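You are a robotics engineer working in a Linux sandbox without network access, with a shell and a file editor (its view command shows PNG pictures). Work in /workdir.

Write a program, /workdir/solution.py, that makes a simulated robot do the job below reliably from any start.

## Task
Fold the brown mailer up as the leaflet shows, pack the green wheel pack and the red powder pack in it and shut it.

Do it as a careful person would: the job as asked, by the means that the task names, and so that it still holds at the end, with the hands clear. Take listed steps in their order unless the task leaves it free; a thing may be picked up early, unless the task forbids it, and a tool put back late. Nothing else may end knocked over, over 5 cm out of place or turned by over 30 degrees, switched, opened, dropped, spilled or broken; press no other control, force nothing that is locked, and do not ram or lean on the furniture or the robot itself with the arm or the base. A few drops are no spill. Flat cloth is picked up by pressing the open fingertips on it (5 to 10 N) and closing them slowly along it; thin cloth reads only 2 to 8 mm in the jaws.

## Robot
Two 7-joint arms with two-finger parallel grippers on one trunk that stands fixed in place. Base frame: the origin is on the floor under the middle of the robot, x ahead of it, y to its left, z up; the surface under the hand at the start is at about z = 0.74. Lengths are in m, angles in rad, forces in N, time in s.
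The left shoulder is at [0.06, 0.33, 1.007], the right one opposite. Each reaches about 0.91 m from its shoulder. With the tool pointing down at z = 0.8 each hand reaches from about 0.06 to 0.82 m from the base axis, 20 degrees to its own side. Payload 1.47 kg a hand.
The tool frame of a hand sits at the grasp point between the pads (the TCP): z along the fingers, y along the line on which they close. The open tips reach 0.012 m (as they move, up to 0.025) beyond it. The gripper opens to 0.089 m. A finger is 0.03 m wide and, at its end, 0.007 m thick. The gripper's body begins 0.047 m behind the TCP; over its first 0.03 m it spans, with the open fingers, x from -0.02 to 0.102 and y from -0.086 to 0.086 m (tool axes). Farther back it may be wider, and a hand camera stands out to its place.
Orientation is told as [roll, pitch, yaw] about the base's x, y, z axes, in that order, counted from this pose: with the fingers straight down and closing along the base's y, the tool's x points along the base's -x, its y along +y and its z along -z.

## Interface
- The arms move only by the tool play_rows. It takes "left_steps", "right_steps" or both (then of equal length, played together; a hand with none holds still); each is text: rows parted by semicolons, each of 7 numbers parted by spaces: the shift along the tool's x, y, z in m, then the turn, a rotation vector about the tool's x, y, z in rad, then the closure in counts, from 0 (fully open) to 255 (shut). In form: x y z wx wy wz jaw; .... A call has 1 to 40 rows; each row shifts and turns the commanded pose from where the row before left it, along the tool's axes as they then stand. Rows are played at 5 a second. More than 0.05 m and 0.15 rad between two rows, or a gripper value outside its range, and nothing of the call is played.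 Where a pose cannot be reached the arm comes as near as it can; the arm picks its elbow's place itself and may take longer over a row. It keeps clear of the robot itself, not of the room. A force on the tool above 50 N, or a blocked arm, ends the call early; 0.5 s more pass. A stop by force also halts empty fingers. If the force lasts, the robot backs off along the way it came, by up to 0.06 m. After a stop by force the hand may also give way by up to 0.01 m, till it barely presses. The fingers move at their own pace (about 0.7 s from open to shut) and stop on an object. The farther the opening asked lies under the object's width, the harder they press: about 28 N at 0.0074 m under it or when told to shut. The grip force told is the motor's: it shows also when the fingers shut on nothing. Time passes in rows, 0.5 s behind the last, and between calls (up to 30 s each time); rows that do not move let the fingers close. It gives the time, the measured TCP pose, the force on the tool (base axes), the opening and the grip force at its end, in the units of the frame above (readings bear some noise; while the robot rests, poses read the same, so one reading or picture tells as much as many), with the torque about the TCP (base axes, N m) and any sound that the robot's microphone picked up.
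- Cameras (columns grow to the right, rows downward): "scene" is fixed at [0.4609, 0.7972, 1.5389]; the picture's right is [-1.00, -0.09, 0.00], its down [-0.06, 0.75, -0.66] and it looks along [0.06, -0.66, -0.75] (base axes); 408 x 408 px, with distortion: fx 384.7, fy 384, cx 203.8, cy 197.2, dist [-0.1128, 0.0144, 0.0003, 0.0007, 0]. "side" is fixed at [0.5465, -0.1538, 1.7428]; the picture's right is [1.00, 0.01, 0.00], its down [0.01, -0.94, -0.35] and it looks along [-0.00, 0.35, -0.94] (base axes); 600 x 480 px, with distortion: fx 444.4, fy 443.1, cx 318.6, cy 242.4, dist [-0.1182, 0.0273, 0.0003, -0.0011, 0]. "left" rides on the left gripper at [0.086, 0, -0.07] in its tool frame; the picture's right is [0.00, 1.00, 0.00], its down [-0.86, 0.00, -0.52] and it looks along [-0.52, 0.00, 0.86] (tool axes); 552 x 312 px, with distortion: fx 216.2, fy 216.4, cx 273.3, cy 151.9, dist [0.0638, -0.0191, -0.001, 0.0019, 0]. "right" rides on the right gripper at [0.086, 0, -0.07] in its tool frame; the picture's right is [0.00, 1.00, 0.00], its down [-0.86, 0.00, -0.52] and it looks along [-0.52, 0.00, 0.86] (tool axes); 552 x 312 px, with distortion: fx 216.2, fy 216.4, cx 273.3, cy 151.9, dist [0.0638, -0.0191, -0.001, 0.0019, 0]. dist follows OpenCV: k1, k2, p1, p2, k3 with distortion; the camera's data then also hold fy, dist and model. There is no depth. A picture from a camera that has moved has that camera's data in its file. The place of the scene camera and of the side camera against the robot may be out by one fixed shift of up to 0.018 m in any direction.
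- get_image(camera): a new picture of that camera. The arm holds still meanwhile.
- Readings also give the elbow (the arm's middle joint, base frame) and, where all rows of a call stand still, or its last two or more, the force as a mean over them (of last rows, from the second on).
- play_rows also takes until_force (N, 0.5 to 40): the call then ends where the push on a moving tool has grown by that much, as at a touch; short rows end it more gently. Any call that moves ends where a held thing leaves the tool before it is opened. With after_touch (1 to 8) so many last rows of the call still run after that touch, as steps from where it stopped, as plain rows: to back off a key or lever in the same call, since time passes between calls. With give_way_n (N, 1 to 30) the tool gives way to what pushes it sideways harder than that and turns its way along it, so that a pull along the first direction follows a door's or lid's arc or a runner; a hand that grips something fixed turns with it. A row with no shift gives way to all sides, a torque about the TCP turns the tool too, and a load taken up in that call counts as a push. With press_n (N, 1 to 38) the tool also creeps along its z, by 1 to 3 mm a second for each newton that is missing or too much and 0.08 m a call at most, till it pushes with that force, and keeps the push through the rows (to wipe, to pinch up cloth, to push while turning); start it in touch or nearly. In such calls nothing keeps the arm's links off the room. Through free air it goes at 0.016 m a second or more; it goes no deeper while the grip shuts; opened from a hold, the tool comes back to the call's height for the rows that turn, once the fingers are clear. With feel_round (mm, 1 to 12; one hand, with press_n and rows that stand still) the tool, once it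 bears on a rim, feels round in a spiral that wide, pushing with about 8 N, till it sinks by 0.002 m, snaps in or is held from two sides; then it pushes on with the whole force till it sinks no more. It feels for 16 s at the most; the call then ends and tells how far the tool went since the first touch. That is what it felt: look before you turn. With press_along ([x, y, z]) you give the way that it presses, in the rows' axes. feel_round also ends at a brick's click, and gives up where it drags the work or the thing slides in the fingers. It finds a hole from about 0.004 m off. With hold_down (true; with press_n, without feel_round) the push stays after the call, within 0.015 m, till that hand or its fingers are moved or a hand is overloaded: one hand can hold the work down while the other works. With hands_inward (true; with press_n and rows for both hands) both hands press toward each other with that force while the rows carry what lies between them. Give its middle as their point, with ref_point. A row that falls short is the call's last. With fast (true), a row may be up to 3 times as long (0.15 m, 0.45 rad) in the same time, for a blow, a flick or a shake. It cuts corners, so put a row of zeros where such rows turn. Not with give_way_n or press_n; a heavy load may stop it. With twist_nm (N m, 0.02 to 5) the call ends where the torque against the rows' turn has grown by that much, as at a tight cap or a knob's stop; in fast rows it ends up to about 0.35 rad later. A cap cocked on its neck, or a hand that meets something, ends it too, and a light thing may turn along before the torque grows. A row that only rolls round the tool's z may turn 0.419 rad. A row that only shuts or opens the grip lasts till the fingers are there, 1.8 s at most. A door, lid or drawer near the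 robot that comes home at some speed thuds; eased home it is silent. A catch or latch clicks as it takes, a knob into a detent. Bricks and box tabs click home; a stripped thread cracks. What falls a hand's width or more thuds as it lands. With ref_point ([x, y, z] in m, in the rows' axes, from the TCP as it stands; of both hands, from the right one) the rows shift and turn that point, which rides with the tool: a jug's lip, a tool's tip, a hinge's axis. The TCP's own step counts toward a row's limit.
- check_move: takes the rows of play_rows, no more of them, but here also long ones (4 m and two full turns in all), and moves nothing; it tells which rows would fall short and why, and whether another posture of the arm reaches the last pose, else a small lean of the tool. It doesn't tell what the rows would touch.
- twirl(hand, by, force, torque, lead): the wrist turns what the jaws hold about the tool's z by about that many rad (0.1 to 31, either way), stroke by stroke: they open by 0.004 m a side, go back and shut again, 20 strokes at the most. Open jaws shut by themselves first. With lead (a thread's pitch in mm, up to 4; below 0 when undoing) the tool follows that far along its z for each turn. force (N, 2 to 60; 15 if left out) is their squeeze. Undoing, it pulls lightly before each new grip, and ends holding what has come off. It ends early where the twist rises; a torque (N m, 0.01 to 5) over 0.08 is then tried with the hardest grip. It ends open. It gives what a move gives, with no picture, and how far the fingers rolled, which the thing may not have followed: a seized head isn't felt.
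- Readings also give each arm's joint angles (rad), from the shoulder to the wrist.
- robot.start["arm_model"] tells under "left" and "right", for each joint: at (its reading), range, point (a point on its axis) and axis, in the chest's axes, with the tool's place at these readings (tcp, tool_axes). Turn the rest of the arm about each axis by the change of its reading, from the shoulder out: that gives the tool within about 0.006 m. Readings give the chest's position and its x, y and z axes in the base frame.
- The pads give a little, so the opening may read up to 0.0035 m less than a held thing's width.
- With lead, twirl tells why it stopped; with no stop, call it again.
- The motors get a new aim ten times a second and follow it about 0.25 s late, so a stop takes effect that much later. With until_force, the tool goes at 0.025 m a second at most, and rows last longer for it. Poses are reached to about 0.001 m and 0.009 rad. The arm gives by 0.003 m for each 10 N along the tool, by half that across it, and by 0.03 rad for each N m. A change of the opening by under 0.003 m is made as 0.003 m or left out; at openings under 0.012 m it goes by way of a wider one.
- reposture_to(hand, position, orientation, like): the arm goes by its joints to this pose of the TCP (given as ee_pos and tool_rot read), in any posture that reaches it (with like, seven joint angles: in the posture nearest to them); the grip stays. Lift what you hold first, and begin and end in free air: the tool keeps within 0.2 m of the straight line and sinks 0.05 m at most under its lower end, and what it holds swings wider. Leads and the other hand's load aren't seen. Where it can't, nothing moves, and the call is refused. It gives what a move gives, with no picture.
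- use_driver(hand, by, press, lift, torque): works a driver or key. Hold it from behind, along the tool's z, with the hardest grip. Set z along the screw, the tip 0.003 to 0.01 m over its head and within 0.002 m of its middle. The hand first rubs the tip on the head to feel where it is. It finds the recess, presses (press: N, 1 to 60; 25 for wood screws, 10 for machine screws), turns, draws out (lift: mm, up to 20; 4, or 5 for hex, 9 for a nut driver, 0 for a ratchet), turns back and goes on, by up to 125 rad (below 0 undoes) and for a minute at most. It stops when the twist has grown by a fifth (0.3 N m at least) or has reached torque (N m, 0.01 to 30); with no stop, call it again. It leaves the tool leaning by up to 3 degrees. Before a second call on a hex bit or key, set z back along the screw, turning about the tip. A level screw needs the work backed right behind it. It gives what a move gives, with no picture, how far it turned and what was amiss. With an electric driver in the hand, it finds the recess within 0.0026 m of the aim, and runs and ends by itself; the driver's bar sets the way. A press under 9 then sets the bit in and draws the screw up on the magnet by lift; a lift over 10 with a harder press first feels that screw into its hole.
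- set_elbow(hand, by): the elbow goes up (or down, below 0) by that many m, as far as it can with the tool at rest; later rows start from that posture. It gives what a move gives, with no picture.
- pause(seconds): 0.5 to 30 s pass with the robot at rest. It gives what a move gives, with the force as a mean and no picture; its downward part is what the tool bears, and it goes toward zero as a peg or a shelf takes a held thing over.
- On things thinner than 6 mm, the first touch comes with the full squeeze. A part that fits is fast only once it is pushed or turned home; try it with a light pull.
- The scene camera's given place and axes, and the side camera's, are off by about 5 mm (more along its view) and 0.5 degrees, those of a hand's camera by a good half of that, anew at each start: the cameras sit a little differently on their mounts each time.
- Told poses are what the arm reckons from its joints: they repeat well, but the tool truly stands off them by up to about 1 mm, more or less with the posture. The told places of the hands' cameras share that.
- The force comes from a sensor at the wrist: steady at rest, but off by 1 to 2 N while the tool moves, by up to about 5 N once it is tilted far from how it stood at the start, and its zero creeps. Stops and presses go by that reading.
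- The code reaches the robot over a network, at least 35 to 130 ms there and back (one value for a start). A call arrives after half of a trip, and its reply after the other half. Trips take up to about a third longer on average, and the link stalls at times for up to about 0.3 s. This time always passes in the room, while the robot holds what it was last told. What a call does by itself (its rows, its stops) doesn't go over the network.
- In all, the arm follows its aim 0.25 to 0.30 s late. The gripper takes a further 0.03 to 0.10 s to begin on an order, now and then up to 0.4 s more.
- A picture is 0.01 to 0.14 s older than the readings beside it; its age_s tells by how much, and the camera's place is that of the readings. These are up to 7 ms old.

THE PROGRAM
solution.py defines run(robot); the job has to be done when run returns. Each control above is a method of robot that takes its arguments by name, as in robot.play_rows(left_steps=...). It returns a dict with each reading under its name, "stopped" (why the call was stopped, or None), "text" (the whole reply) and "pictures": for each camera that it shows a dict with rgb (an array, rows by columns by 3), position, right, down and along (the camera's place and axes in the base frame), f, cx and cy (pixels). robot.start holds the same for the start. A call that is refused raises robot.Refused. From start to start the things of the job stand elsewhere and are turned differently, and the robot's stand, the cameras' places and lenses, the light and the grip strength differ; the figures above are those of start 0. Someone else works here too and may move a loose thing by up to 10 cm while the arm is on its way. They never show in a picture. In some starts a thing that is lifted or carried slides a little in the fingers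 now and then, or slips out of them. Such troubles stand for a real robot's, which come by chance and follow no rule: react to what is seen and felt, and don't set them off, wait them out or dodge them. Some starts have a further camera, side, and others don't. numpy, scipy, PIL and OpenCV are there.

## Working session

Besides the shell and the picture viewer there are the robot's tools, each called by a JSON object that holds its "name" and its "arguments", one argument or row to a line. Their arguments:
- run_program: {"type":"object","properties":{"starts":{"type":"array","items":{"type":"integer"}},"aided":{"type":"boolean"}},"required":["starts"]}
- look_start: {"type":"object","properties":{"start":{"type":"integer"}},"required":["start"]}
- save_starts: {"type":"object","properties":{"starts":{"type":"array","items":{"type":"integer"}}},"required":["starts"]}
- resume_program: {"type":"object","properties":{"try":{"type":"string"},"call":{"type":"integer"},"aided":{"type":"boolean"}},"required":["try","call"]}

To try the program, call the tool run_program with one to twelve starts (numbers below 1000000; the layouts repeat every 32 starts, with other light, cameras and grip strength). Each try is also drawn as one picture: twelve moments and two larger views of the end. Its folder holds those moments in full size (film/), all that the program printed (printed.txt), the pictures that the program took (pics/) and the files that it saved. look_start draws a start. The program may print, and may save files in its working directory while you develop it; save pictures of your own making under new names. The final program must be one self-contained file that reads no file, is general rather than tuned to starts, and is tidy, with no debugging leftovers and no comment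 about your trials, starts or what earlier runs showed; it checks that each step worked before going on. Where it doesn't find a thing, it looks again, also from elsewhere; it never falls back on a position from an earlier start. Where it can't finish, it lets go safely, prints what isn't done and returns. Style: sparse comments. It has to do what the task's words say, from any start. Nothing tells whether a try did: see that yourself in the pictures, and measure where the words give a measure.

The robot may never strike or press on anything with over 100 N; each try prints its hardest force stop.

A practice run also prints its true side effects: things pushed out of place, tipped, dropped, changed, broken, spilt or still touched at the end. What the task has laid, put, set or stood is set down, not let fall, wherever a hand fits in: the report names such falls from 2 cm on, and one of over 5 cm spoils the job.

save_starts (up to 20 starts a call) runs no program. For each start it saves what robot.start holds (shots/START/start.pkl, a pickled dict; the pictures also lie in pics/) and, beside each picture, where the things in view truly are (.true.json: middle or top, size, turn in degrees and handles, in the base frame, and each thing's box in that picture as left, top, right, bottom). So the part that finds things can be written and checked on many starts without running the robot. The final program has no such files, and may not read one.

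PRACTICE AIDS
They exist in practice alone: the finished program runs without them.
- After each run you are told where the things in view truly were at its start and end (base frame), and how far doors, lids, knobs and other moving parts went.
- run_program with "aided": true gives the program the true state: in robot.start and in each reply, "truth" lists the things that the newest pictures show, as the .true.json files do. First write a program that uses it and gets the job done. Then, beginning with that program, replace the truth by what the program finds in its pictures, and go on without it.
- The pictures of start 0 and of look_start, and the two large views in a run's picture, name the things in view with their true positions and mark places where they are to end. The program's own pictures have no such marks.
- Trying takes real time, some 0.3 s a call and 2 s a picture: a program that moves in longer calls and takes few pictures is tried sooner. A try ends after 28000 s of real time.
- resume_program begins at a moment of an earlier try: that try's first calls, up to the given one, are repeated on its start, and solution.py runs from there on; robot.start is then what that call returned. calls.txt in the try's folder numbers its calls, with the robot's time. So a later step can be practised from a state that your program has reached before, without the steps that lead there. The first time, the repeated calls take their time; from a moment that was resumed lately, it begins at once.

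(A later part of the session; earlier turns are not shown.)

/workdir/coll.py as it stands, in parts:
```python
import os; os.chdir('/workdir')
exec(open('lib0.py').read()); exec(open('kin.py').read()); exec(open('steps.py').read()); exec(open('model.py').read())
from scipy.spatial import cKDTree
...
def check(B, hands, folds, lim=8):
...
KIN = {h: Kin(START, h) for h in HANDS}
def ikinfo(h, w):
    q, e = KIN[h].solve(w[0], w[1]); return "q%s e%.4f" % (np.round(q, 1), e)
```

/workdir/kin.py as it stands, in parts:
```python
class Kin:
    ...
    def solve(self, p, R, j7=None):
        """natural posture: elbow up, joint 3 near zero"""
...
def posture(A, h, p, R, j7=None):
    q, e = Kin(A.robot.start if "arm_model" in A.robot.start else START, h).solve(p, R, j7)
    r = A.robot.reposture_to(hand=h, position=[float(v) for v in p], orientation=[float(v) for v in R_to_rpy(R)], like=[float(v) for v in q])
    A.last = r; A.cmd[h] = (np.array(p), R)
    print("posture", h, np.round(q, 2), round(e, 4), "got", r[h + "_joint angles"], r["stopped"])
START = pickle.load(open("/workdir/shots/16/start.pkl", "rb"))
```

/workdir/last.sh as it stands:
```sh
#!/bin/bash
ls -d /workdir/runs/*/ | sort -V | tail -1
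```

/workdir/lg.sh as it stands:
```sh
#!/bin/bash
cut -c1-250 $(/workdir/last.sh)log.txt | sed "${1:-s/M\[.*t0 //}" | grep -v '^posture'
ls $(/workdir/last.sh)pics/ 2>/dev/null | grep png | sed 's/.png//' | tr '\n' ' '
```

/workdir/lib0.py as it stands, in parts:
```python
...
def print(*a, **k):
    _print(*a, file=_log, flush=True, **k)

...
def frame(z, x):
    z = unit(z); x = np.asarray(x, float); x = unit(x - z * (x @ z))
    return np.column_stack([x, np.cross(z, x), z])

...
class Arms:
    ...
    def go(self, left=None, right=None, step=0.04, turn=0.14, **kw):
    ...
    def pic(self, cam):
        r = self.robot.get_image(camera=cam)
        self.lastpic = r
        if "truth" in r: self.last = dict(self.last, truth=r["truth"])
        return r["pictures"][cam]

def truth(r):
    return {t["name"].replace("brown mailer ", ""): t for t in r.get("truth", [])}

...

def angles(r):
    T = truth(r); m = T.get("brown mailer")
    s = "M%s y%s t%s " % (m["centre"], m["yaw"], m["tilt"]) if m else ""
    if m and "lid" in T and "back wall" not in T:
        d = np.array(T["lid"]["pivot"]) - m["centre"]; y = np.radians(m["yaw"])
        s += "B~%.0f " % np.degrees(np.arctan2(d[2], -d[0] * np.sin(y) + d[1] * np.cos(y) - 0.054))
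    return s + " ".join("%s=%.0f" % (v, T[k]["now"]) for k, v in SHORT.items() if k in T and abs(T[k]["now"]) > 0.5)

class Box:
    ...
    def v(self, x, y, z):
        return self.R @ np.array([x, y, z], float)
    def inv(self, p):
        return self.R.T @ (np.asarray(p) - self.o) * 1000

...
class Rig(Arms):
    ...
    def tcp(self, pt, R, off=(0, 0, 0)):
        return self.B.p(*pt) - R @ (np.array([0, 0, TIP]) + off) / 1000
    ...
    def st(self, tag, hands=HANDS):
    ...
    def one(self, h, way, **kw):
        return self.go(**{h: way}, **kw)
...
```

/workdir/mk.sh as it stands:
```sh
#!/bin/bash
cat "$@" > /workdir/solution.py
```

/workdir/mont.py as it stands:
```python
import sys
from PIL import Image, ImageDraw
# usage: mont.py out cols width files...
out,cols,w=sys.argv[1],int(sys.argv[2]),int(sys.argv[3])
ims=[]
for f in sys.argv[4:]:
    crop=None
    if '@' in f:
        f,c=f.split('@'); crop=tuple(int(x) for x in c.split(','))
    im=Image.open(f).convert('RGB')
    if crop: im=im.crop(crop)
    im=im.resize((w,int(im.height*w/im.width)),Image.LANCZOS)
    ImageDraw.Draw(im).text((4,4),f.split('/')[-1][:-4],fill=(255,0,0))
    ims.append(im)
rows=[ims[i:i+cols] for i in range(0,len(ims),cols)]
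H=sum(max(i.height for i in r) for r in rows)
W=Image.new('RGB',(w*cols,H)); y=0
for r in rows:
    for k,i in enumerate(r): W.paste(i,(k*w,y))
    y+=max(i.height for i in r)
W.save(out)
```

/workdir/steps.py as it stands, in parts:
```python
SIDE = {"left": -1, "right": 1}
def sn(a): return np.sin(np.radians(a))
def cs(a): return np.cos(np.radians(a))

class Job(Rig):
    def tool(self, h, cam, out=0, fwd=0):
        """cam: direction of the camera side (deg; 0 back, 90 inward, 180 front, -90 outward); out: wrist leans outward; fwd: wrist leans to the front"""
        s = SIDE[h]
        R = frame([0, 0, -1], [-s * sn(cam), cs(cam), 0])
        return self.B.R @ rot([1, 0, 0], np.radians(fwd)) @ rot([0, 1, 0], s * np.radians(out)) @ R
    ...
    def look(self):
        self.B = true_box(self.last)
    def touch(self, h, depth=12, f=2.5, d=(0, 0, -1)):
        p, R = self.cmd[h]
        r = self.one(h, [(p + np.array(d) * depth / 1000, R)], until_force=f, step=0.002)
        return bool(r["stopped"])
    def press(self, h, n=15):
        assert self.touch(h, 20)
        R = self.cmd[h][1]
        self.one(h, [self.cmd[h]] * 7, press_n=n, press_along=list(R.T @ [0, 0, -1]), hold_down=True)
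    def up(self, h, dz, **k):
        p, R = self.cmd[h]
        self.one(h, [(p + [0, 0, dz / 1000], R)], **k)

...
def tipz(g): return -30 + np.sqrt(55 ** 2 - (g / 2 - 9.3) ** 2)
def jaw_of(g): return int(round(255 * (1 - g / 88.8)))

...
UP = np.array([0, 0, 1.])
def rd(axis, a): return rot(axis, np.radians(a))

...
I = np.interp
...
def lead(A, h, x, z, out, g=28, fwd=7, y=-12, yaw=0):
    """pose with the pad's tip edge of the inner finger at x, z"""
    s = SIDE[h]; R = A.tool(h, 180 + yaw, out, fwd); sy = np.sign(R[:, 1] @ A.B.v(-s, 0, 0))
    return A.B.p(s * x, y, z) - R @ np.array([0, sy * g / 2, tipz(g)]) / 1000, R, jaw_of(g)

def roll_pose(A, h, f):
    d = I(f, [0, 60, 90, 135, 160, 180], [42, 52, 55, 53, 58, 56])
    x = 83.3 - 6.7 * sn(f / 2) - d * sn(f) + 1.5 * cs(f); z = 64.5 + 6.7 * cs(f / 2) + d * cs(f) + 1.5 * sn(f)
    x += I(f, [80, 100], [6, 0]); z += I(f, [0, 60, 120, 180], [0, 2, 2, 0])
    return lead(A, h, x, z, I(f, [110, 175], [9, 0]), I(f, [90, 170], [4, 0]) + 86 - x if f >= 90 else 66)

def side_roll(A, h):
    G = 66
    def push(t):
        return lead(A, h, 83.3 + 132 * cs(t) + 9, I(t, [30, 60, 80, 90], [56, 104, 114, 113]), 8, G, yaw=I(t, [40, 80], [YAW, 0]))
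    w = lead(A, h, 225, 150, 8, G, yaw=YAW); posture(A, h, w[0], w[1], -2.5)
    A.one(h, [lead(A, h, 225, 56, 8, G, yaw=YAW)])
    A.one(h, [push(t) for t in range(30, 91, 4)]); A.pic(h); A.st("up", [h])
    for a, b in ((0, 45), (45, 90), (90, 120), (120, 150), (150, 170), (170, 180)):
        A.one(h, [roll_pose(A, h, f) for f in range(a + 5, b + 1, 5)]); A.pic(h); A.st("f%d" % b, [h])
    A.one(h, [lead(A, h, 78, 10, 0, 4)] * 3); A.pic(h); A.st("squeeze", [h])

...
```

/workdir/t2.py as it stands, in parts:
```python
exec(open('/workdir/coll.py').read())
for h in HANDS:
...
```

```bash
cd /workdir
python3 - <<'E'
s=open('steps.py').read()
s=s.replace("I(f, [110, 175], [9, 0])","I(f, [105, 155, 160, 180], [9, -7, -7, 3])")
s=s.replace("I(f, [90, 170], [4, 0]) + 86 - x if","I(f, [90, 150, 160, 180], [4, 6, 5, -1]) + 86 - x if")
s=s.replace("d = I(f, [0, 60, 90, 135, 160, 180], [42, 52, 55, 53, 58, 56])","d = I(f, [0, 60, 90, 135, 158, 180], [42, 52, 55, 53, 58, 51])")
s=s.replace("(120, 150), (150, 170), (170, 180)):","(120, 160), (160, 170), (170, 180)):")
s=s.replace("A.one(h, [lead(A, h, 78, 10, 0, 4)] * 3); A.pic(h); A.st(\"squeeze\", [h])","""A.one(h, [lead(A, h, 78, 14, 3, 4)] * 3); A.pic(h); A.st("squeeze", [h])
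    A.one(h, [lead(A, h, 78, 13, 0, 4)] * 3); A.st("level", [h])
    A.one(h, [lead(A, h, 62, 14, 0, 36)] * 3); A.st("open", [h])
    A.one(h, [lead(A, h, 62, 80, 0, 36), lead(A, h, 80, 80, 0, 0), lead(A, h, 80, 80, 0, 0), lead(A, h, 80, 73, 0, 0)]); A.pic(h); A.st("above", [h])
    A.touch(h, 14, 18); A.st("seat", [h]); A.up(h, 40); A.pic(h); A.st("end", [h])""")
open('steps.py','w').write(s)
E
cat > exp/e22.py <<'E'
YAW = -22
def run(robot):
    A = Job(robot); A.look(); h = "left"
    side_roll(A, h)
    A.up("right", 60); A.pic("right"); A.st("free")
E
./mk.sh lib0.py kin.py steps.py exp/e22.py; grep -n "35[0-9]\.[0-9] s" runs/039_start4/calls.txt | head
```

```text
155:155 352.1 s play_rows
156:156 352.2 s get_image
157:157 356.9 s reposture_to
158:158 358.1 s play_rows
```

{"name": "resume_program", "arguments": {
  "try": "039_start4",
  "call": 156,
  "aided": true
}}

```text
start 4: the program ran to its end; ended at 386 s after 27 calls; force stops 0; side effects: none; picture: runs/040_start4/film.png
truly, at the start (base frame, m): brown mailer middle [0.547, 0.012, 0.741], turned -104.0 degrees; green wheel pack middle [0.6, 0.312, 0.75], turned -20.0 degrees; brown mailer inside top [0.551, 0.011, 0.743], turned -104.0 degrees; red powder pack middle [0.57, -0.27, 0.749], turned 171.0 degrees; brown mailer left front ear middle [0.492, 0.133, 0.741], turned to -0.0 degrees (shut 90.0, open 0.0); brown mailer left inner wall middle [0.593, 0.19, 0.741], turned to 0.0 degrees (shut 90.0, open 0.0); brown mailer left wall top middle [0.584, 0.157, 0.741], turned to 0.0 degrees (shut 90.0, open 0.0); brown mailer left outer wall middle [0.576, 0.123, 0.741], turned to -0.0 degrees (shut 90.0, open 0.0); brown mailer front wall middle [0.465, 0.033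, 0.741], turned to 0.0 degrees (shut 90.0, open 0.0); brown mailer left back ear middle [0.655, 0.092, 0.741], turned to 0.0 degrees (shut 90.0, open 0.0); brown mailer right front ear middle [0.44, -0.068, 0.741], turned to -0.0 degrees (shut 90.0, open 0.0); brown mailer right inner wall middle [0.502, -0.166, 0.741], turned to 0.0 degrees (shut 90.0, open 0.0); brown mailer right wall top middle [0.51, -0.133, 0.741], turned to 0.0 degrees (shut 90.0, open 0.0); brown mailer right outer wall middle [0.519, -0.099, 0.741], turned to -0.0 degrees (shut 90.0, open 0.0); brown mailer back wall middle [0.63, -0.009, 0.741], turned to -0.0 degrees (shut 90.0, open 0.0); brown mailer left lid wing middle [0.735, 0.062, 0.741], turned to 0.0 degrees (shut 90.0, open 0.0)
truly, at the end (base frame, m): brown mailer middle [0.507, -0.001, 0.741], turned -84.0 degrees; green wheel pack middle [0.6, 0.312, 0.75], turned -20.0 degrees; brown mailer inside top [0.511, -0.001, 0.743], turned -84.0 degrees; red powder pack middle [0.57, -0.27, 0.749], turned 171.0 degrees; brown mailer left wall top middle [0.499, 0.078, 0.805], turned to 81.7 degrees (shut 90.0, open 0.0); brown mailer right lid wing middle [0.571, -0.091, 0.857], turned to 6.3 degrees (shut 90.0, open 0.0); brown mailer left lid wing middle [0.554, 0.099, 0.857], turned to -0.7 degrees (shut 90.0, open 0.0); brown mailer right wall top middle [0.515, -0.081, 0.805], turned to 82.6 degrees (shut 90.0, open 0.0); brown mailer left inner wall middle [0.5, 0.075, 0.775], turned to 97.5 degrees (shut 90.0, open 0.0); brown mailer left outer wall middle [0.499, 0.082, 0.773], turned to 89.6 degrees (shut 90.0, open 0.0); brown mailer left front ear middle [0.469, 0.075, 0.772], turned to 89.5 degrees (shut 90.0, open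 0.0); brown mailer right inner wall middle [0.515, -0.078, 0.774], turned to 96.7 degrees (shut 90.0, open 0.0); brown mailer right outer wall middle [0.516, -0.085, 0.773], turned to 89.6 degrees (shut 90.0, open 0.0); brown mailer lid middle [0.564, 0.004, 0.857], turned to -1.2 degrees (shut 90.0, open 0.0); brown mailer right front ear middle [0.485, -0.084, 0.772], turned to 89.5 degrees (shut 90.0, open 0.0); brown mailer left back ear middle [0.53, 0.081, 0.772], turned to 89.5 degrees (shut 90.0, open 0.0)
truly, parts that move: brown mailer left front ear turns from 90 (shut) to 0 (open) degrees: -0 at the start, -0 to 90.1 on the way, 89.5 at the end; brown mailer left inner wall turns from 90 (shut) to 0 (open) degrees: 0 at the start, 0 to 109 on the way, 97.5 at the end; brown mailer left wall top turns from 90 (shut) to 0 (open) degrees: 0 at the start, -0.5 to 99.3 on the way, 81.7 at the end; brown mailer left outer wall turns from 90 (shut) to 0 (open) degrees: -0 at the start, -0 to 90.4 on the way, 89.6 at the end; brown mailer front wall turns from 90 (shut) to 0 (open) degrees: 0 at the start, 0 to 91.2 on the way, 89.4 at the end; brown mailer left back ear turns from 90 (shut) to 0 (open) degrees: 0 at the start, 0 to 90.1 on the way, 89.5 at the end; brown mailer right front ear turns from 90 (shut) to 0 (open) degrees: -0 at the start, -0 to 90.1 on the way, 89.5 at the end; brown mailer right inner wall turns from 90 (shut) to 0 (open) degrees: 0 at the start, 0 to 101.9 on the way, 96.7 at the end
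```

```bash
cd /workdir && ./lg.sh
```

```text
up         t=362 l[-124.1  -11.2  103.5] F[-1.   0.1 -0.2] w65.5 oF[ 0.7 -1.8 18. ] | lfe=89 rfe=90 lbe=89 rbe=90 lo=87 lt=8 li=4 ro=90 rt=82 ri=97 lw=-1 rw=6
f45        t=364 l[-84.7 -10.5  98.6] F[-2.4 -0.1  0. ] w65.9 oF[ 1.7 -2.2 18.8] | M[0.507, -0.002, 0.742] y-84.0 t1 B~88 LID=-1 lfe=90 rfe=90 lbe=90 lo=90 lt=26 li=13 ro=90 rt=82 ri=97 lw=-1 rw=6
f90        t=367 l[-57.7 -10.8  64.2] F[-1.5 -0.1  1. ] w63.2 oF[ 0.8 -1.5 17.8] | F=88 lfe=90 rfe=90 lbe=90 lo=90 lt=75 li=11 ro=90 rt=82 ri=97 lw=-1 rw=6
f120       t=369 l[-60.6 -10.9  38.7] F[ 0.  -0.6  1.3] w60.8 oF[ 0.8 -1.4 17.6] | F=88 B=88 lfe=89 lbe=89 lo=89 lt=98 li=18 ro=90 rt=82 ri=97 lw=-1 rw=6
f160       t=372 l[-72.8 -12.5  15. ] F[0.9 0.6 1.3] w34.7 oF[ 0.7 -1.3 17.9] | F=88 B=88 lfe=90 lbe=90 lo=90 lt=99 li=59 ro=90 rt=82 ri=97 lw=-1 rw=6
f170       t=373 l[-75.2 -12.1  15.4] F[ 1.2 -2.6  5.3] ERR2.4 w25.0 oF[ 0.8 -1.1 17.5] | F=88 B=88 lfe=89 lbe=89 lo=89 lt=86 li=79 ro=90 rt=82 ri=97 lw=-1 rw=6
f180       t=374 l[-79.2 -11.8  15.8] F[-0.3 -0.8  5. ] ERR2.1 w14.4 oF[ 0.5 -0.9 17.3] | F=88 B=88 lfe=90 lbe=90 lo=90 lt=71 li=104 ro=90 rt=82 ri=97 lw=-1 rw=6
squeeze    t=376 l[-81.3 -11.7  15.5] F[-0.1  0.5  3.8] ERR1.6 w10.5 oF[ 0.3 -0.8 17.8] | F=88 B=88 lfe=90 lbe=90 lo=90 lt=71 li=109 ro=90 rt=82 ri=97 lw=-1 rw=6
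level      t=377 l[-81.7 -11.6  15.1] F[-3.9 -2.4  7.2] ERR2.4 w9.7 oF[ 0.3 -0.7 17.3] | F=88 B=88 lfe=90 lbe=90 lo=90 lt=75 li=105 ro=90 rt=82 ri=97 lw=-1 rw=6
open       t=379 l[-79.9 -11.7  13.4] F[-0.4  0.  -0.2] w35.5 oF[ 0.3 -1.  17.6] | F=88 B=88 lfe=90 lbe=90 lo=90 lt=77 li=102 ro=90 rt=82 ri=97 lw=-1 rw=6
above      t=381 l[-80.2 -11.9  73. ] F[-0.4 -0.3  0.1] oF[ 0.4 -0.9 17.3] | B~88 F=88 LID=-1 lfe=90 lbe=90 lo=90 lt=78 li=101 ro=90 rt=82 ri=97 lw=-1 rw=6
  >> ['heard: click, click']
seat       t=384 l[-79.3 -11.6  68.3] F[-0.5 -0.4  1.8] oF[ 0.3 -0.7 17. ] | B~89 F=89 LID=-1 lfe=90 lbe=90 lo=90 lt=82 li=98 ro=90 rt=82 ri=97 lw=-1 rw=6
end        t=384 l[-80.6 -11.9 107.6] F[ 0.   0.1 -0.8] oF[ 0.3 -1.  16.9] | B~89 LID=-1 lfe=90 rfe=90 lbe=90 lo=90 lt=82 li=98 ro=90 rt=82 ri=97 lw=-1 rw=6
free       t=385 l[-80.1 -11.6 107.5] F[-0.3  0.1 -0.1] r[ 86.3 -10.8 112.7] F[0.2 0.2 0.1] ERR8.0 | B~89 LID=-1 lfe=90 rfe=90 lbe=90 lo=90 lt=82 li=98 ro=90 rt=83 ri=97 lw=-1 rw=6
196_left 200_left 202_left 205_left 207_left 209_left 211_left 213_left 215_left 219_left 222_left 224_right 
```

```bash
cd /workdir
tail -1 runs/040_start4/calls.txt
cat >> steps.py <<'E'

TRAY = {"front": 89, "back": 89, **{(n, s): a for s in (-1, 1) for n, a in (("ear_back", 90), ("ear_front", 90), ("outer", 90), ("top", 82), ("inner", 98))}}
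PACKS = {"left": ("green wheel pack", 48, 20), "right": ("red powder pack", 42, 18)}
LEAN = 12
def put_pose(A, h, x, z, g):
    R = A.tool(h, 180, 0, LEAN)
    return A.B.p(SIDE[h] * x, 5, z) - R[:, 2] * tipz(PACKS[h][1]) / 1000, R, jaw_of(g)

def pack(A, h, x):
    name, width, tall = PACKS[h]; T = truth(A.last)[name]; c = np.array([*T["centre"][:2], 0.74]); K = Kin(START, h)
    def pose(a, z, g):
        u = np.array([cs(a), sn(a), 0]); R = rd(np.cross(UP, u), LEAN) @ frame(-UP, u)
        return c + UP * z / 1000 - R[:, 2] * tipz(width) / 1000, R, jaw_of(g)
    a = min((T["yaw"], T["yaw"] + 180), key=lambda a: abs(K.solve(*pose(a, 10, 0)[:2])[0][6] + 1.2))
    w = pose(a, 110, 80); posture(A, h, w[0], w[1])
    A.one(h, [pose(a, 60, 80)]); A.pic(h)
    A.one(h, [pose(a, 10, 80), pose(a, 10, 0), pose(a, 10, 0), pose(a, 10, 0)]); A.st("grip", [h])
    A.one(h, [pose(a, 110, 0)]); A.st("lifted", [h])
    w = put_pose(A, h, 120, 110, 0); posture(A, h, w[0], w[1], -2.5)
    A.one(h, [put_pose(A, h, x, 100, 0)]); A.pic(h)
    A.one(h, [put_pose(A, h, x, 20, 0)], step=.015); A.touch(h, 12, 2.5); A.st("down", [h]); z = A.B.inv(A.pose(h)[0] + A.pose(h)[1][:, 2] * tipz(width) / 1000)[2]
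    A.one(h, [put_pose(A, h, x, z, width + 7)] * 3); A.st("open", [h])
    A.one(h, [put_pose(A, h, x, 100, width + 7)]); A.pic(h); A.st("up", [h])

def shove(A, h):
    R = A.tool(h, 180, 0, LEAN)
    A.one(h, [A.w(h, -12, 4, 90, R)] * 3 + [A.w(h, -12, 4, 11, R)])
    A.one(h, [A.w(h, 8, 4, 11, R)], step=.005); A.st("shoved", [h])
    A.one(h, [A.w(h, 3, 4, 11, R), A.w(h, 3, 4, 100, R)]); A.pic(h)

def top_pose(A, h, z):
    return A.w(h, 81, -22, z, A.tool(h, 0, 25))

def hold_top(A, h):
    w = top_pose(A, h, 130); posture(A, h, w[0] + A.B.v(SIDE[h] * .06, 0, 0), w[1])
    A.one(h, [(top_pose(A, h, 100)[0] + A.B.v(SIDE[h] * .015, 0, 0), w[1], 255), top_pose(A, h, 76)])
    A.press(h, 15); A.st("hold", [h]); A.look()

def wing_pose(A, h, e, gap=0):
    s = SIDE[h]; R = A.tool(h, -90, I(e, [30, 100], [25, 15]), I(e, [10, 55], [0, 14]))
    r = I(e, [0, 60, 100, 140], [34, 36, 38, 40])
    d = np.array([s * cs(e), -sn(e), 0]); back = np.array([s * sn(e), cs(e), 0])
    c = np.array([s * 72, I(e, [0, 30, 90, 150], [56, 52, 54, 61]), 114]) + d * r + back * (1.5 + gap)
    return A.tcp(c, R, [-15, -6 * np.clip((R.T @ A.B.v(*back))[1] * 4, -1, 1), 0]), R, 255

def wing(A, h, top=150, dwell=10):
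    s = SIDE[h]; p, R, _ = wing_pose(A, h, 0, 14); out = A.B.v(s * .06, 0, .03)
    posture(A, h, p + out + A.B.v(0, -.03, .03), R)
    A.one(h, [(p + out, R, 255), (p, R, 255)])
    for a, b in ((0, 48), (48, 90), (90, top)):
        A.one(h, [wing_pose(A, h, e) for e in range(a, b + 1, 6)]); A.pic(h); A.st("w%d" % b, [h])
    A.last = A.robot.pause(seconds=dwell)
    A.one(h, [wing_pose(A, h, e) for e in range(top - 10, 65, -12)])
    p, R = A.cmd[h]; A.one(h, [(p + A.B.v(s * .07, -.03, .02), R)]); A.pic(h); A.st("free", [h])
E
cat > t3.py <<'E'
exec(open('/workdir/coll.py').read())
for h,x in (("right",20),("left",22)):
    w=put_pose(A,h,x,13,PACKS[h][1]+7); print(h,check(A.B,[w],TRAY),np.round(KIN[h].solve(w[0],w[1],-2.5)[0],2))
w=A.w("right",8,4,11,A.tool("right",180,0,12)); print(check(A.B,[w],TRAY))
hold=top_pose(A,"left",66); print(ikinfo("left",hold))
for lw in (0,90):
  for lid in (0,30,60,90):
    print(lw,lid,check(A.B,[hold],{**TRAY,("wing",-1):lw,"lid":lid}))
    if lw==0: break
for e in (0,30,60,90,120,150):
    w=wing_pose(A,"right",e); y=I(e, [0, 30, 90, 150], [56, 52, 54, 61])
    print(e,[c for c in check(A.B,[w,hold],{**TRAY,("wing",1):e,"lid":(55-y)*1.15}) if c[0]!='1'],ikinfo("right",w))
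E
python3 t3.py
```

```text
183 385.5 s get_image
right ['0tip-1-floor 8', '0link-1-outerR 6', '0link-1-topR -1', '0link-1-innerR -1', '0tip+1-floor 8', '0body-lid 4'] [ 0.67  0.39 -0.02  2.19 -0.3   0.41 -2.22]
left ['0tip-1-floor 8', '0tip+1-floor 8', '0link+1-ear_frontL 7', '0link+1-outerL 1', '0link+1-topL -1', '0link+1-innerL -1', '0body-lid 4'] [ 0.67  0.39 -0.02  2.19 -0.3   0.41 -2.22]
['0tip-1-floor 5', '0tip+1-floor 5', '0body-lid 5']
q[ 0.4  0.1  0.   2.4  0.8  0.6 -0.2] e0.0000
0 0 ['0tip-1-ear_frontL 4', '0tip-1-outerL -1', '0tip-1-topL -1', '0tip-1-innerL 3', '0tip+1-ear_frontL 4', '0tip+1-outerL 1', '0tip+1-topL -0', '0tip+1-innerL 1', '0cam-wingL 1']
90 0 ['0tip-1-ear_frontL 4', '0tip-1-outerL -1', '0tip-1-topL -1', '0tip-1-innerL 3', '0tip+1-ear_frontL 4', '0tip+1-outerL 1', '0tip+1-topL -0', '0tip+1-innerL 1']
90 30 ['0tip-1-ear_frontL 4', '0tip-1-outerL -1', '0tip-1-topL -1', '0tip-1-innerL 3', '0tip+1-ear_frontL 4', '0tip+1-wingL 5', '0tip+1-outerL 1', '0tip+1-topL -0', '0tip+1-innerL 1', '0link+1-wingL 2']
90 60 ['0tip-1-ear_frontL 4', '0tip-1-wingL 7', '0tip-1-outerL -1', '0tip-1-topL -1', '0tip-1-innerL 3', '0tip+1-ear_frontL 4', '0tip+1-wingL 2', '0tip+1-outerL 1', '0tip+1-topL -0', '0tip+1-innerL 1', '0link+1-lid 7']
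90 90 ['0tip-1-lid 7', '0tip-1-ear_frontL 4', '0tip-1-wingL 7', '0tip-1-outerL -1', '0tip-1-topL -1', '0tip-1-innerL 3', '0tip+1-lid 2', '0tip+1-ear_frontL 4', '0tip+1-wingL 3', '0tip+1-outerL 1', '0tip+1-topL -0', '0tip+1-innerL 1']
0 ['0tip-1-wingR 4', '0link-1-wingR 6', '0tip+1-wingR -1', '0link+1-wingR 0'] q[0.3 0.2 0.  2.1 0.6 0.8 1.4] e0.0000
30 ['0tip-1-wingR 4', '0tip+1-wingR -1', '0link+1-wingR 3'] q[0.3 0.1 0.  2.3 0.7 0.6 1.3] e0.0000
60 ['0tip-1-wingR 2', '0tip+1-wingR -0', '0link+1-wingR 7'] q[0.4 0.  0.  2.4 0.6 0.4 1.4] e0.0000
90 ['0tip-1-wingR -0', '0tip+1-wingR -0'] q[0.5 0.  0.  2.4 0.4 0.4 1.7] e0.0000
120 ['0tip-1-wingR 0', '0tip+1-wingR 3'] q[0.5 0.1 0.  2.4 0.3 0.4 1.8] e0.0000
150 ['0tip-1-wingR 1', '0tip+1-wingR 5'] q[0.5 0.1 0.  2.3 0.3 0.4 1.8] e0.0000
```

```bash
cd /workdir && python3 - <<'E'
s=open('steps.py').read()
s=s.replace("pose(a, 10, 80), pose(a, 10, 0), pose(a, 10, 0), pose(a, 10, 0)","pose(a, 7, 80), pose(a, 7, 0), pose(a, 7, 0), pose(a, 7, 0)")
s=s.replace("A.w(h, -12, 4, 90, R)] * 3 + [A.w(h, -12, 4, 11, R)]","A.w(h, -16, 4, 90, R)] * 3 + [A.w(h, -16, 4, 11, R)]").replace("A.w(h, 8, 4, 11, R)","A.w(h, 15, 4, 11, R)").replace("A.w(h, 3, 4, 11, R), A.w(h, 3, 4, 100, R)","A.w(h, 9, 4, 11, R), A.w(h, 9, 4, 100, R)")
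s=s.replace("return A.w(h, 81, -22, z, A.tool(h, 0, 25))","return A.w(h, 92, -32, z - 1, A.tool(h, -90, 18, 14))")
s=s.replace("A.press(h, 15); A.st","A.press(h, 12); A.st")
s+='''
def vee(A, h, a, t, d=42, lean=None, g=None, extra=0):
    """front finger's tip on the tuck flap, the lid a degrees open, the flap folded by t"""
    lean = I(t, [5, 75], [0, 27]) if lean is None else lean
    c = np.array([54 - 105 * cs(a), 64.5 + 105 * sn(a)]); u = np.array([-cs(a - t), sn(a - t)]); n = np.array([sn(a - t), cs(a - t)])
    q = c + d * u + 1.5 * n; R = A.tool(h, -90, 0, lean); sy = np.sign(R[:, 1] @ A.B.v(0, -1, 0))
    if g is None: g = 80
    return A.B.p(SIDE[h] * 8, q[0] + extra, q[1]) - R @ np.array([0, sy * g / 2, tipz(g)]) / 1000, R, jaw_of(g)
'''
open('steps.py','w').write(s)
E
cat > t3.py <<'E'
exec(open('/workdir/coll.py').read())
hold=top_pose(A,"right",65); print(ikinfo("right",hold))
print(check(A.B,[top_pose(A,"left",65)],TRAY))
W={**TRAY,("wing",-1):90,("wing",1):90}
for lid in (0,15,30,45,60,90):
    print(lid,[c for c in check(A.B,[hold],{**W,"lid":lid,"tuck":5}) if 'wing' in c or 'lid' in c or 'tuck' in c])
for a,t,g,e in ((90,0,80,6),(60,5,80,6),(30,5,80,5),(1,5,80,0),(3,40,80,0),(6,60,80,0),(10,77,72,0),(20,91,62,0),(32,101,56,0),(36,120,45,0),(40,150,25,0),(30,112,50,0),(22,105,55,0)):
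    w=vee(A,"left",a,t,g=g,extra=e)
    print(a,t,[c for c in check(A.B,[w,hold],{**W,"lid":90-a,"tuck":t}) if c[0]!='1'],ikinfo("left",w))
E
python3 t3.py
cat > exp/e23.py <<'E'
def run(robot):
    A = Job(robot); A.look()
    A.go(left=[lead(A, "left", 200, 150, 0, 0)], right=[A.w("right", 200, -20, 150, A.cmd["right"][1])]); A.pic("scene"); A.st("start")
    h = "right"; pack(A, h, 17); shove(A, h); A.one(h, [A.w(h, 200, -20, 150, A.tool(h, 180, 0, LEAN))]); A.pic("scene")
    h = "left"; pack(A, h, 14); A.one(h, [put_pose(A, h, 150, 130, 0)]); A.pic("scene"); A.look()
    print({k: A.B.inv(v["centre"]).round(1) for k, v in truth(A.last).items() if "pack" in k})
    hold_top(A, "left"); wing(A, "right")
    A.up("left", 30); A.one("left", [top_pose(A, "left", 130)]); A.look()
    hold_top(A, "right"); wing(A, "left")
E
./mk.sh lib0.py kin.py steps.py exp/e23.py
```

```text
q[ 0.6  0.  -0.   2.6  0.7  0.2  1.4] e0.0000
['0tip-1-ear_frontL 4', '0tip-1-outerL -1', '0tip-1-topL -1', '0tip-1-innerL 0', '0tip+1-ear_frontL 6', '0tip+1-outerL 1', '0tip+1-topL 1', '0tip+1-innerL 2']
0 []
15 []
30 []
45 ['0tip-1-wingR 5', '0tip+1-wingR 7']
60 ['0tip-1-wingR 4', '0tip+1-wingR 4']
90 ['0tip-1-lid 4', '0tip-1-wingR 5', '0tip+1-lid 4', '0tip+1-wingR 4']
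90 0 ['0tip-1-tuck -1'] q[ 0.6  0.5 -0.   1.4  0.   1.3  2.1] e0.0000
60 5 ['0tip-1-tuck -1'] q[ 0.6  0.3 -0.   1.7  0.   1.1  2.2] e0.0000
30 5 ['0tip-1-tuck -1', 'body|body 16'] q[ 0.7  0.2 -0.   2.   0.   0.9  2.3] e0.0000
1 5 ['0tip-1-tuck -1', '0tip+1-lid -1', 'body|body 2'] q[ 0.7  0.3 -0.   2.2  0.   0.7  2.3] e0.0000
3 40 ['0tip-1-tuck -1', '0tip+1-lid -1', 'body|body 4'] q[ 0.8  0.2 -0.   2.3 -0.4  0.5  2.6] e0.0000
6 60 ['0tip-1-tuck -1', '0tip+1-lid -1', 'body|body 3'] q[ 0.8  0.2 -0.   2.3 -0.7  0.4  2.9] e0.0000
10 77 ['0tip-1-tuck -0', '0tip+1-lid 0', 'body|body 3'] q[ 0.6  0.2  0.1  2.3 -1.   0.4 -3.1] e0.0028
20 91 ['0tip-1-front 3', '0tip-1-tuck 0', '0tip+1-lid 0', 'body|body 2'] q[ 1.   0.2 -0.3  2.4 -0.8  0.4  3.1] e0.0053
32 101 ['0tip-1-tuck 1', '0tip+1-lid 3', 'body|body 2'] q[ 0.8  0.1 -0.   2.4 -0.8  0.4  3. ] e0.0000
36 120 ['0tip-1-tuck 1', '0tip+1-lid -0', 'body|body 1'] q[ 0.7  0.1 -0.   2.3 -0.8  0.4  3. ] e0.0000
40 150 ['0tip-1-tuck 2', '0link-1-lid 8', '0link-1-tuck 7', '0tip+1-lid -1', 'body|body 3'] q[ 0.7  0.2 -0.   2.3 -0.8  0.4  3. ] e0.0000
30 112 ['0tip-1-tuck 1', '0tip+1-lid -1', 'body|body 2'] q[ 0.8  0.1 -0.   2.3 -0.8  0.4  3. ] e0.0000
22 105 ['0tip-1-front -1', '0tip-1-tuck 1', '0tip+1-lid -1', 'body|body 2'] q[ 0.9  0.2 -0.2  2.4 -0.8  0.4  3.1] e0.0038
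```

{"name": "resume_program", "arguments": {
  "try": "040_start4",
  "call": 183,
  "aided": true
}}

```text
start 4: the program crashed; ended at 435 s after 37 calls; force stops 0; side effects: none; picture: runs/041_start4/film.png
truly, at the start (base frame, m): brown mailer middle [0.547, 0.012, 0.741], turned -104.0 degrees; green wheel pack middle [0.6, 0.312, 0.75], turned -20.0 degrees; brown mailer inside top [0.551, 0.011, 0.743], turned -104.0 degrees; red powder pack middle [0.57, -0.27, 0.749], turned 171.0 degrees; brown mailer left front ear middle [0.492, 0.133, 0.741], turned to -0.0 degrees (shut 90.0, open 0.0); brown mailer left inner wall middle [0.593, 0.19, 0.741], turned to 0.0 degrees (shut 90.0, open 0.0); brown mailer left wall top middle [0.584, 0.157, 0.741], turned to 0.0 degrees (shut 90.0, open 0.0); brown mailer left outer wall middle [0.576, 0.123, 0.741], turned to -0.0 degrees (shut 90.0, open 0.0); brown mailer front wall middle [0.465, 0.033, 0.741], turned to 0.0 degrees (shut 90.0, open 0.0); brown mailer left back ear middle [0.655, 0.092, 0.741], turned to 0.0 degrees (shut 90.0, open 0.0); brown mailer right front ear middle [0.44, -0.068, 0.741], turned to -0.0 degrees (shut 90.0, open 0.0); brown mailer right inner wall middle [0.502, -0.166, 0.741], turned to 0.0 degrees (shut 90.0, open 0.0); brown mailer right wall top middle [0.51, -0.133, 0.741], turned to 0.0 degrees (shut 90.0, open 0.0); brown mailer right outer wall middle [0.519, -0.099, 0.741], turned to -0.0 degrees (shut 90.0, open 0.0); brown mailer back wall middle [0.63, -0.009, 0.741], turned to -0.0 degrees (shut 90.0, open 0.0); brown mailer left lid wing middle [0.735, 0.062, 0.741], turned to 0.0 degrees (shut 90.0, open 0.0)
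truly, at the end (base frame, m): brown mailer middle [0.545, -0.192, 0.795], turned -6.0 degrees; green wheel pack middle [0.511, 0.013, 0.75], turned -175.0 degrees; brown mailer inside top [0.545, -0.19, 0.791], turned -6.0 degrees; red powder pack middle [0.603, -0.143, 0.759], turned -96.0 degrees; brown mailer front wall middle [0.548, -0.16, 0.85], turned to 89.5 degrees (shut 90.0, open 0.0); brown mailer left front ear middle [0.469, -0.153, 0.826], turned to 89.5 degrees (shut 90.0, open 0.0); brown mailer left inner wall middle [0.473, -0.152, 0.795], turned to 84.4 degrees (shut 90.0, open 0.0); brown mailer left outer wall middle [0.465, -0.151, 0.795], turned to 89.6 degrees (shut 90.0, open 0.0); brown mailer left wall top middle [0.472, -0.121, 0.795], turned to 95.0 degrees (shut 90.0, open 0.0); brown mailer left back ear middle [0.469, -0.154, 0.765], turned to 89.5 degrees (shut 90.0, open 0.0); brown mailer right inner wall middle [0.625, -0.168, 0.795], turned to 87.0 degrees (shut 90.0, open 0.0); brown mailer right outer wall middle [0.632, -0.169, 0.795], turned to 89.6 degrees (shut 90.0, open 0.0); brown mailer back wall middle [0.549, -0.16, 0.742], turned to 90.2 degrees (shut 90.0, open 0.0); brown mailer right wall top middle [0.632, -0.137, 0.795], turned to 92.4 degrees (shut 90.0, open 0.0); brown mailer tuck flap middle [0.564, -0.011, 0.801], turned to 0.2 degrees (shut 90.0, open 0.0); brown mailer lid middle [0.557, -0.082, 0.765], turned to 26.5 degrees (shut 90.0, open 0.0)
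truly, parts that move: brown mailer left front ear turns from 90 (shut) to 0 (open) degrees: -0 at the start, -0 to 90.1 on the way, 89.5 at the end; brown mailer left inner wall turns from 90 (shut) to 0 (open) degrees: 0 at the start, 0 to 109 on the way, 84.4 at the end; brown mailer left wall top turns from 90 (shut) to 0 (open) degrees: 0 at the start, 0 to 99.3 on the way, 95 at the end; brown mailer left outer wall turns from 90 (shut) to 0 (open) degrees: -0 at the start, -0 to 90.4 on the way, 89.6 at the end; brown mailer front wall turns from 90 (shut) to 0 (open) degrees: 0 at the start, 0 to 89.5 on the way, 89.5 at the end; brown mailer left back ear turns from 90 (shut) to 0 (open) degrees: 0 at the start, 0 to 90.1 on the way, 89.5 at the end; brown mailer right front ear turns from 90 (shut) to 0 (open) degrees: -0 at the start, -0 to 90.1 on the way, 89.5 at the end; brown mailer right inner wall turns from 90 (shut) to 0 (open) degrees: 0 at the start, 0 to 97.2 on the way, 87 at the end
Traceback (most recent call last):
  File "solution.py", line 534, in run
    hold_top(A, "left"); wing(A, "right")
    ~~~~~~~~^^^^^^^^^^^
  File "solution.py", line 500, in hold_top
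    w = top_pose(A, h, 130); posture(A, h, w[0] + A.B.v(SIDE[h] * .06, 0, 0), w[1])
                             ~~~~~~~^^^^^^^^^^^^^^^^^^^^^^^^^^^^^^^^^^^^^^^^^^^^^^^
  File "solution.py", line 200, in posture
    r = A.robot.reposture_to(hand=h, position=[float(v) for v in p], orientation=[float(v) for v in R_to_rpy(R)], like=[float(v) for v in q])
Refused: it found no way there; nothing moved
```

```bash
cd /workdir && sed -i 's/^    return s + " ".join("%s=%.0f" % (v, T\[k\]\["now"\]) for k, v in SHORT.items() if k in T and abs(T\[k\]\["now"\]) > 0.5)/    return s + " ".join("%s=%.0f" % (v, T[k]["now"]) for k, v in SHORT.items() if k in T and abs(T[k]["now"]) > 0.5 and v not in HIDE)/; s/^def angles(r):/HIDE = set()\ndef angles(r):/' lib0.py; ./lg.sh 's/ t0 / /; s/ \(lfe\|rfe\|lbe\|rbe\|lo\|ro\|lt\|rt\|li\|ri\)=[0-9]*//g'
```

```text
start      t=387 l[-200.6  -12.8  150.1] F[-0.5 -0.1  0.1] r[200.2 -20.  149.7] F[-0.2  0.5  0.5] | M[0.507, -0.001, 0.741] y-84.0 lw=-1 rw=6
grip       t=393 r[273.9  36.4   6.6] F[0.  0.1 0.9] w42.1 oF[-0.3  0.1 -0.4] | M[0.507, -0.001, 0.741] y-84.0 lw=-1 rw=6
lifted     t=395 r[273.7  36.1 109.1] F[-0.3  0.4 -0.3] w42.1 oF[-0.2  0.  -0.5] | M[0.507, -0.001, 0.741] y-84.0 B~89 LID=-1 lw=-1 rw=6
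down       t=404 r[17.1  5.6  9.6] F[0.1 0.6 0.5] w42.1 oF[-0.6  0.2 -0.2] | M[0.507, 0.003, 0.741] y-83.0 F=89 B=89 LID=-1
open       t=405 r[17.1  5.6  9.6] F[-0.2  0.5  0.4] w49.1 oF[-0.5  0.  -0.3] | M[0.507, 0.003, 0.741] y-83.0 F=89 B=89 LID=-1
up         t=406 r[17.3  4.9 98.8] F[-0.3  0.7  0.1] w49.1 oF[-0.5  0.1 -0.4] | M[0.507, 0.003, 0.741] y-83.0 F=89 B=89 LID=-1 lw=-1 rw=7
shoved     t=410 r[14.3  3.7 12.1] F[-0.   0.7  0.5] oF[-0.3 -0.1 -0.5] | M[0.507, 0.002, 0.741] y-83.0 F=89 B=89 LID=-1
grip       t=421 l[-302.7  122.8    5.6] F[-0.1  0.2  0.1] w47.2 oF[0.  0.4 0.6] | M[0.507, 0.002, 0.741] y-83.0 B~89 F=89 LID=-1 lw=-1 rw=7
lifted     t=422 l[-302.7  123.1  109. ] F[-0.1  0.2 -0.4] w47.2 oF[-0.1  0.5  0.7] | M[0.507, 0.002, 0.741] y-83.0 F=89 B=89 LID=-1 lw=-1 rw=7
down       t=430 l[-14.    5.3   6.3] F[-0.7 -0.1 -0.4] w47.2 oF[-0.1  0.7  0.3] | M[0.543, -0.211, 0.791] y-6.0 t69 B~-49 F=90 LID=32 lw=1
open       t=432 l[-14.2   5.2   6.2] F[-0.4 -0.2 -0.2] w55.4 oF[-0.1  0.5  0.3] | M[0.543, -0.211, 0.791] y-6.0 t69 B~-48 F=90 LID=32 lw=1
up         t=433 l[-14.3   5.   99. ] F[-0.7 -0.  -0.6] w55.4 oF[-0.   0.7  0.1] | M[0.542, -0.22, 0.786] y-6.0 t58 B~-22 F=90 LID=31 lw=1
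{'green wheel pack': array([-53.8, 200.7,  10. ]), 'red powder pack': array([52.9, 54.4, 19. ])}
226_right 228_scene 231_right 236_right 241_right 246_right 248_scene 251_left 256_left 261_left 263_scene 
```

```bash
cd /workdir && cat runs/041_start4/log.txt | grep posture; python3 mont.py v/m.png 3 500 runs/041_start4/pics/{228_scene,248_scene,263_scene,241_right,246_right,256_left}.png; sed -n '184,230p' runs/041_start4/calls.txt | tr '\n' ';'
```

```text
posture right [ 0.09  0.41 -0.    1.74  0.06  1.19  0.22] 0.0 got [0.103, 0.412, -0.01, 1.744, 0.058, 1.19, 0.218] None
posture right [ 0.45  0.12  0.    2.25 -0.13  0.58 -2.69] 0.0 got [0.436, 0.122, 0.012, 2.248, -0.14, 0.579, -2.683] None
posture left [ 0.06  0.5   0.    1.61 -0.06  1.23 -0.26] 0.0 got [0.068, 0.499, -0.009, 1.613, -0.058, 1.232, -0.267] None
posture left [ 0.48  0.07 -0.    2.3  -0.2   0.6  -2.4 ] 0.0 got [0.393, 0.073, 0.091, 2.3, -0.206, 0.606, -2.4] None
184 386.9 s play_rows;185 387.0 s get_image;186 389.4 s reposture_to;187 390.9 s play_rows;188 391.0 s get_image;189 393.4 s play_rows;190 394.6 s play_rows;191 398.7 s reposture_to;192 400.1 s play_rows;193 400.2 s get_image;194 402.0 s play_rows;195 404.0 s play_rows;196 405.2 s play_rows;197 406.4 s play_rows;198 406.5 s get_image;199 408.1 s play_rows;200 410.1 s play_rows;201 411.6 s play_rows;202 411.7 s get_image;203 413.4 s play_rows;204 413.5 s get_image;205 417.1 s reposture_to;206 418.2 s play_rows;207 418.3 s get_image;208 420.7 s play_rows;209 422.1 s play_rows;210 425.2 s reposture_to;211 426.6 s play_rows;212 426.7 s get_image;213 428.5 s play_rows;214 430.3 s play_rows;215 431.5 s play_rows;216 432.8 s play_rows;217 432.9 s get_image;218 434.3 s play_rows;219 434.4 s get_image;
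```

View /workdir/v/m.png

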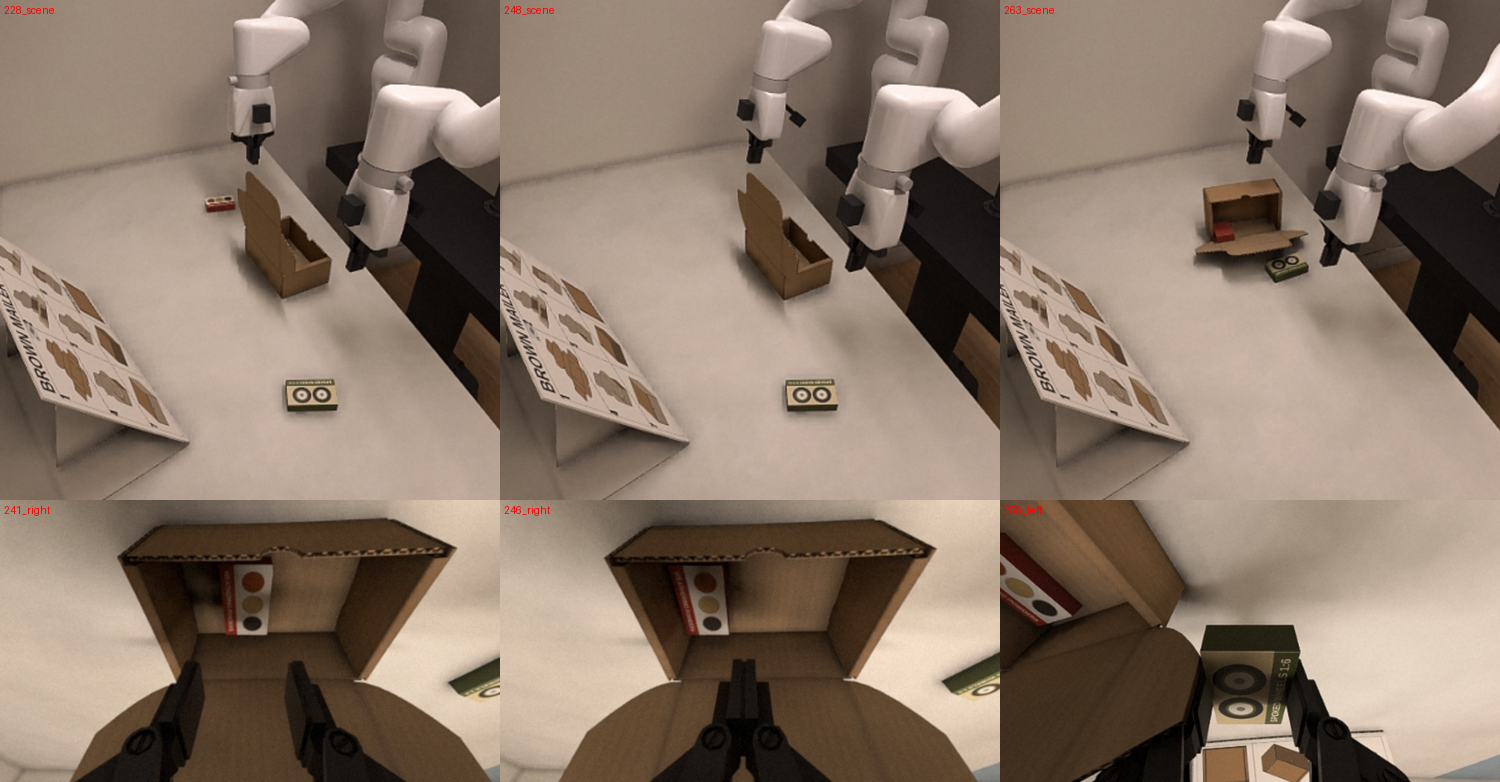

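```bash
cd /workdir && python3 - <<'E'
s=open('steps.py').read()
s=s.replace("LEAN = 12","LEAN = 15").replace("return A.B.p(SIDE[h] * x, 5, z) - R[:, 2]","return A.B.p(SIDE[h] * x, I(z, [15, 60, 100], [3, -3, -15]), z) - R[:, 2]")
s=s.replace("w = put_pose(A, h, 120, 110, 0); posture","w = put_pose(A, h, 280, 110, 0); posture").replace("[put_pose(A, h, x, 20, 0)], step=.015","[put_pose(A, h, x, 70, 0), put_pose(A, h, x, 20, 0)], step=.015")
s=s.replace("w = top_pose(A, h, 130); posture(A, h, w[0] + A.B.v(SIDE[h] * .06, 0, 0), w[1])","w = top_pose(A, h, 130); posture(A, h, w[0] + A.B.v(SIDE[h] * .16, 0, 0), w[1])")
s=s.replace("posture(A, h, p + out + A.B.v(0, -.03, .03), R)","posture(A, h, p + out + A.B.v(s * .07, -.03, .03), R)")
open('steps.py','w').write(s)
E
cat > exp/e23.py <<'E'
def run(robot):
    A = Job(robot); A.look(); HIDE.update("lfe rfe lbe rbe lo ro lt rt li ri".split())
    h = "left"; pack(A, h, 14); A.one(h, [put_pose(A, h, 250, 130, 0)]); A.pic("scene"); A.look()
    print({k: A.B.inv(v["centre"]).round(1) for k, v in truth(A.last).items() if "pack" in k})
    A.one("right", [put_pose(A, "right", 260, 130, 0)])
    hold_top(A, "left"); wing(A, "right")
    A.up("left", 30); A.one("left", [A.w("left", 230, -30, 140, A.cmd["left"][1])]); A.look()
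    A.one("right", [A.w("right", 230, -30, 140, A.cmd["right"][1])])
    hold_top(A, "right"); wing(A, "left")
E
./mk.sh lib0.py kin.py steps.py exp/e23.py
```

```text
(no output)
```

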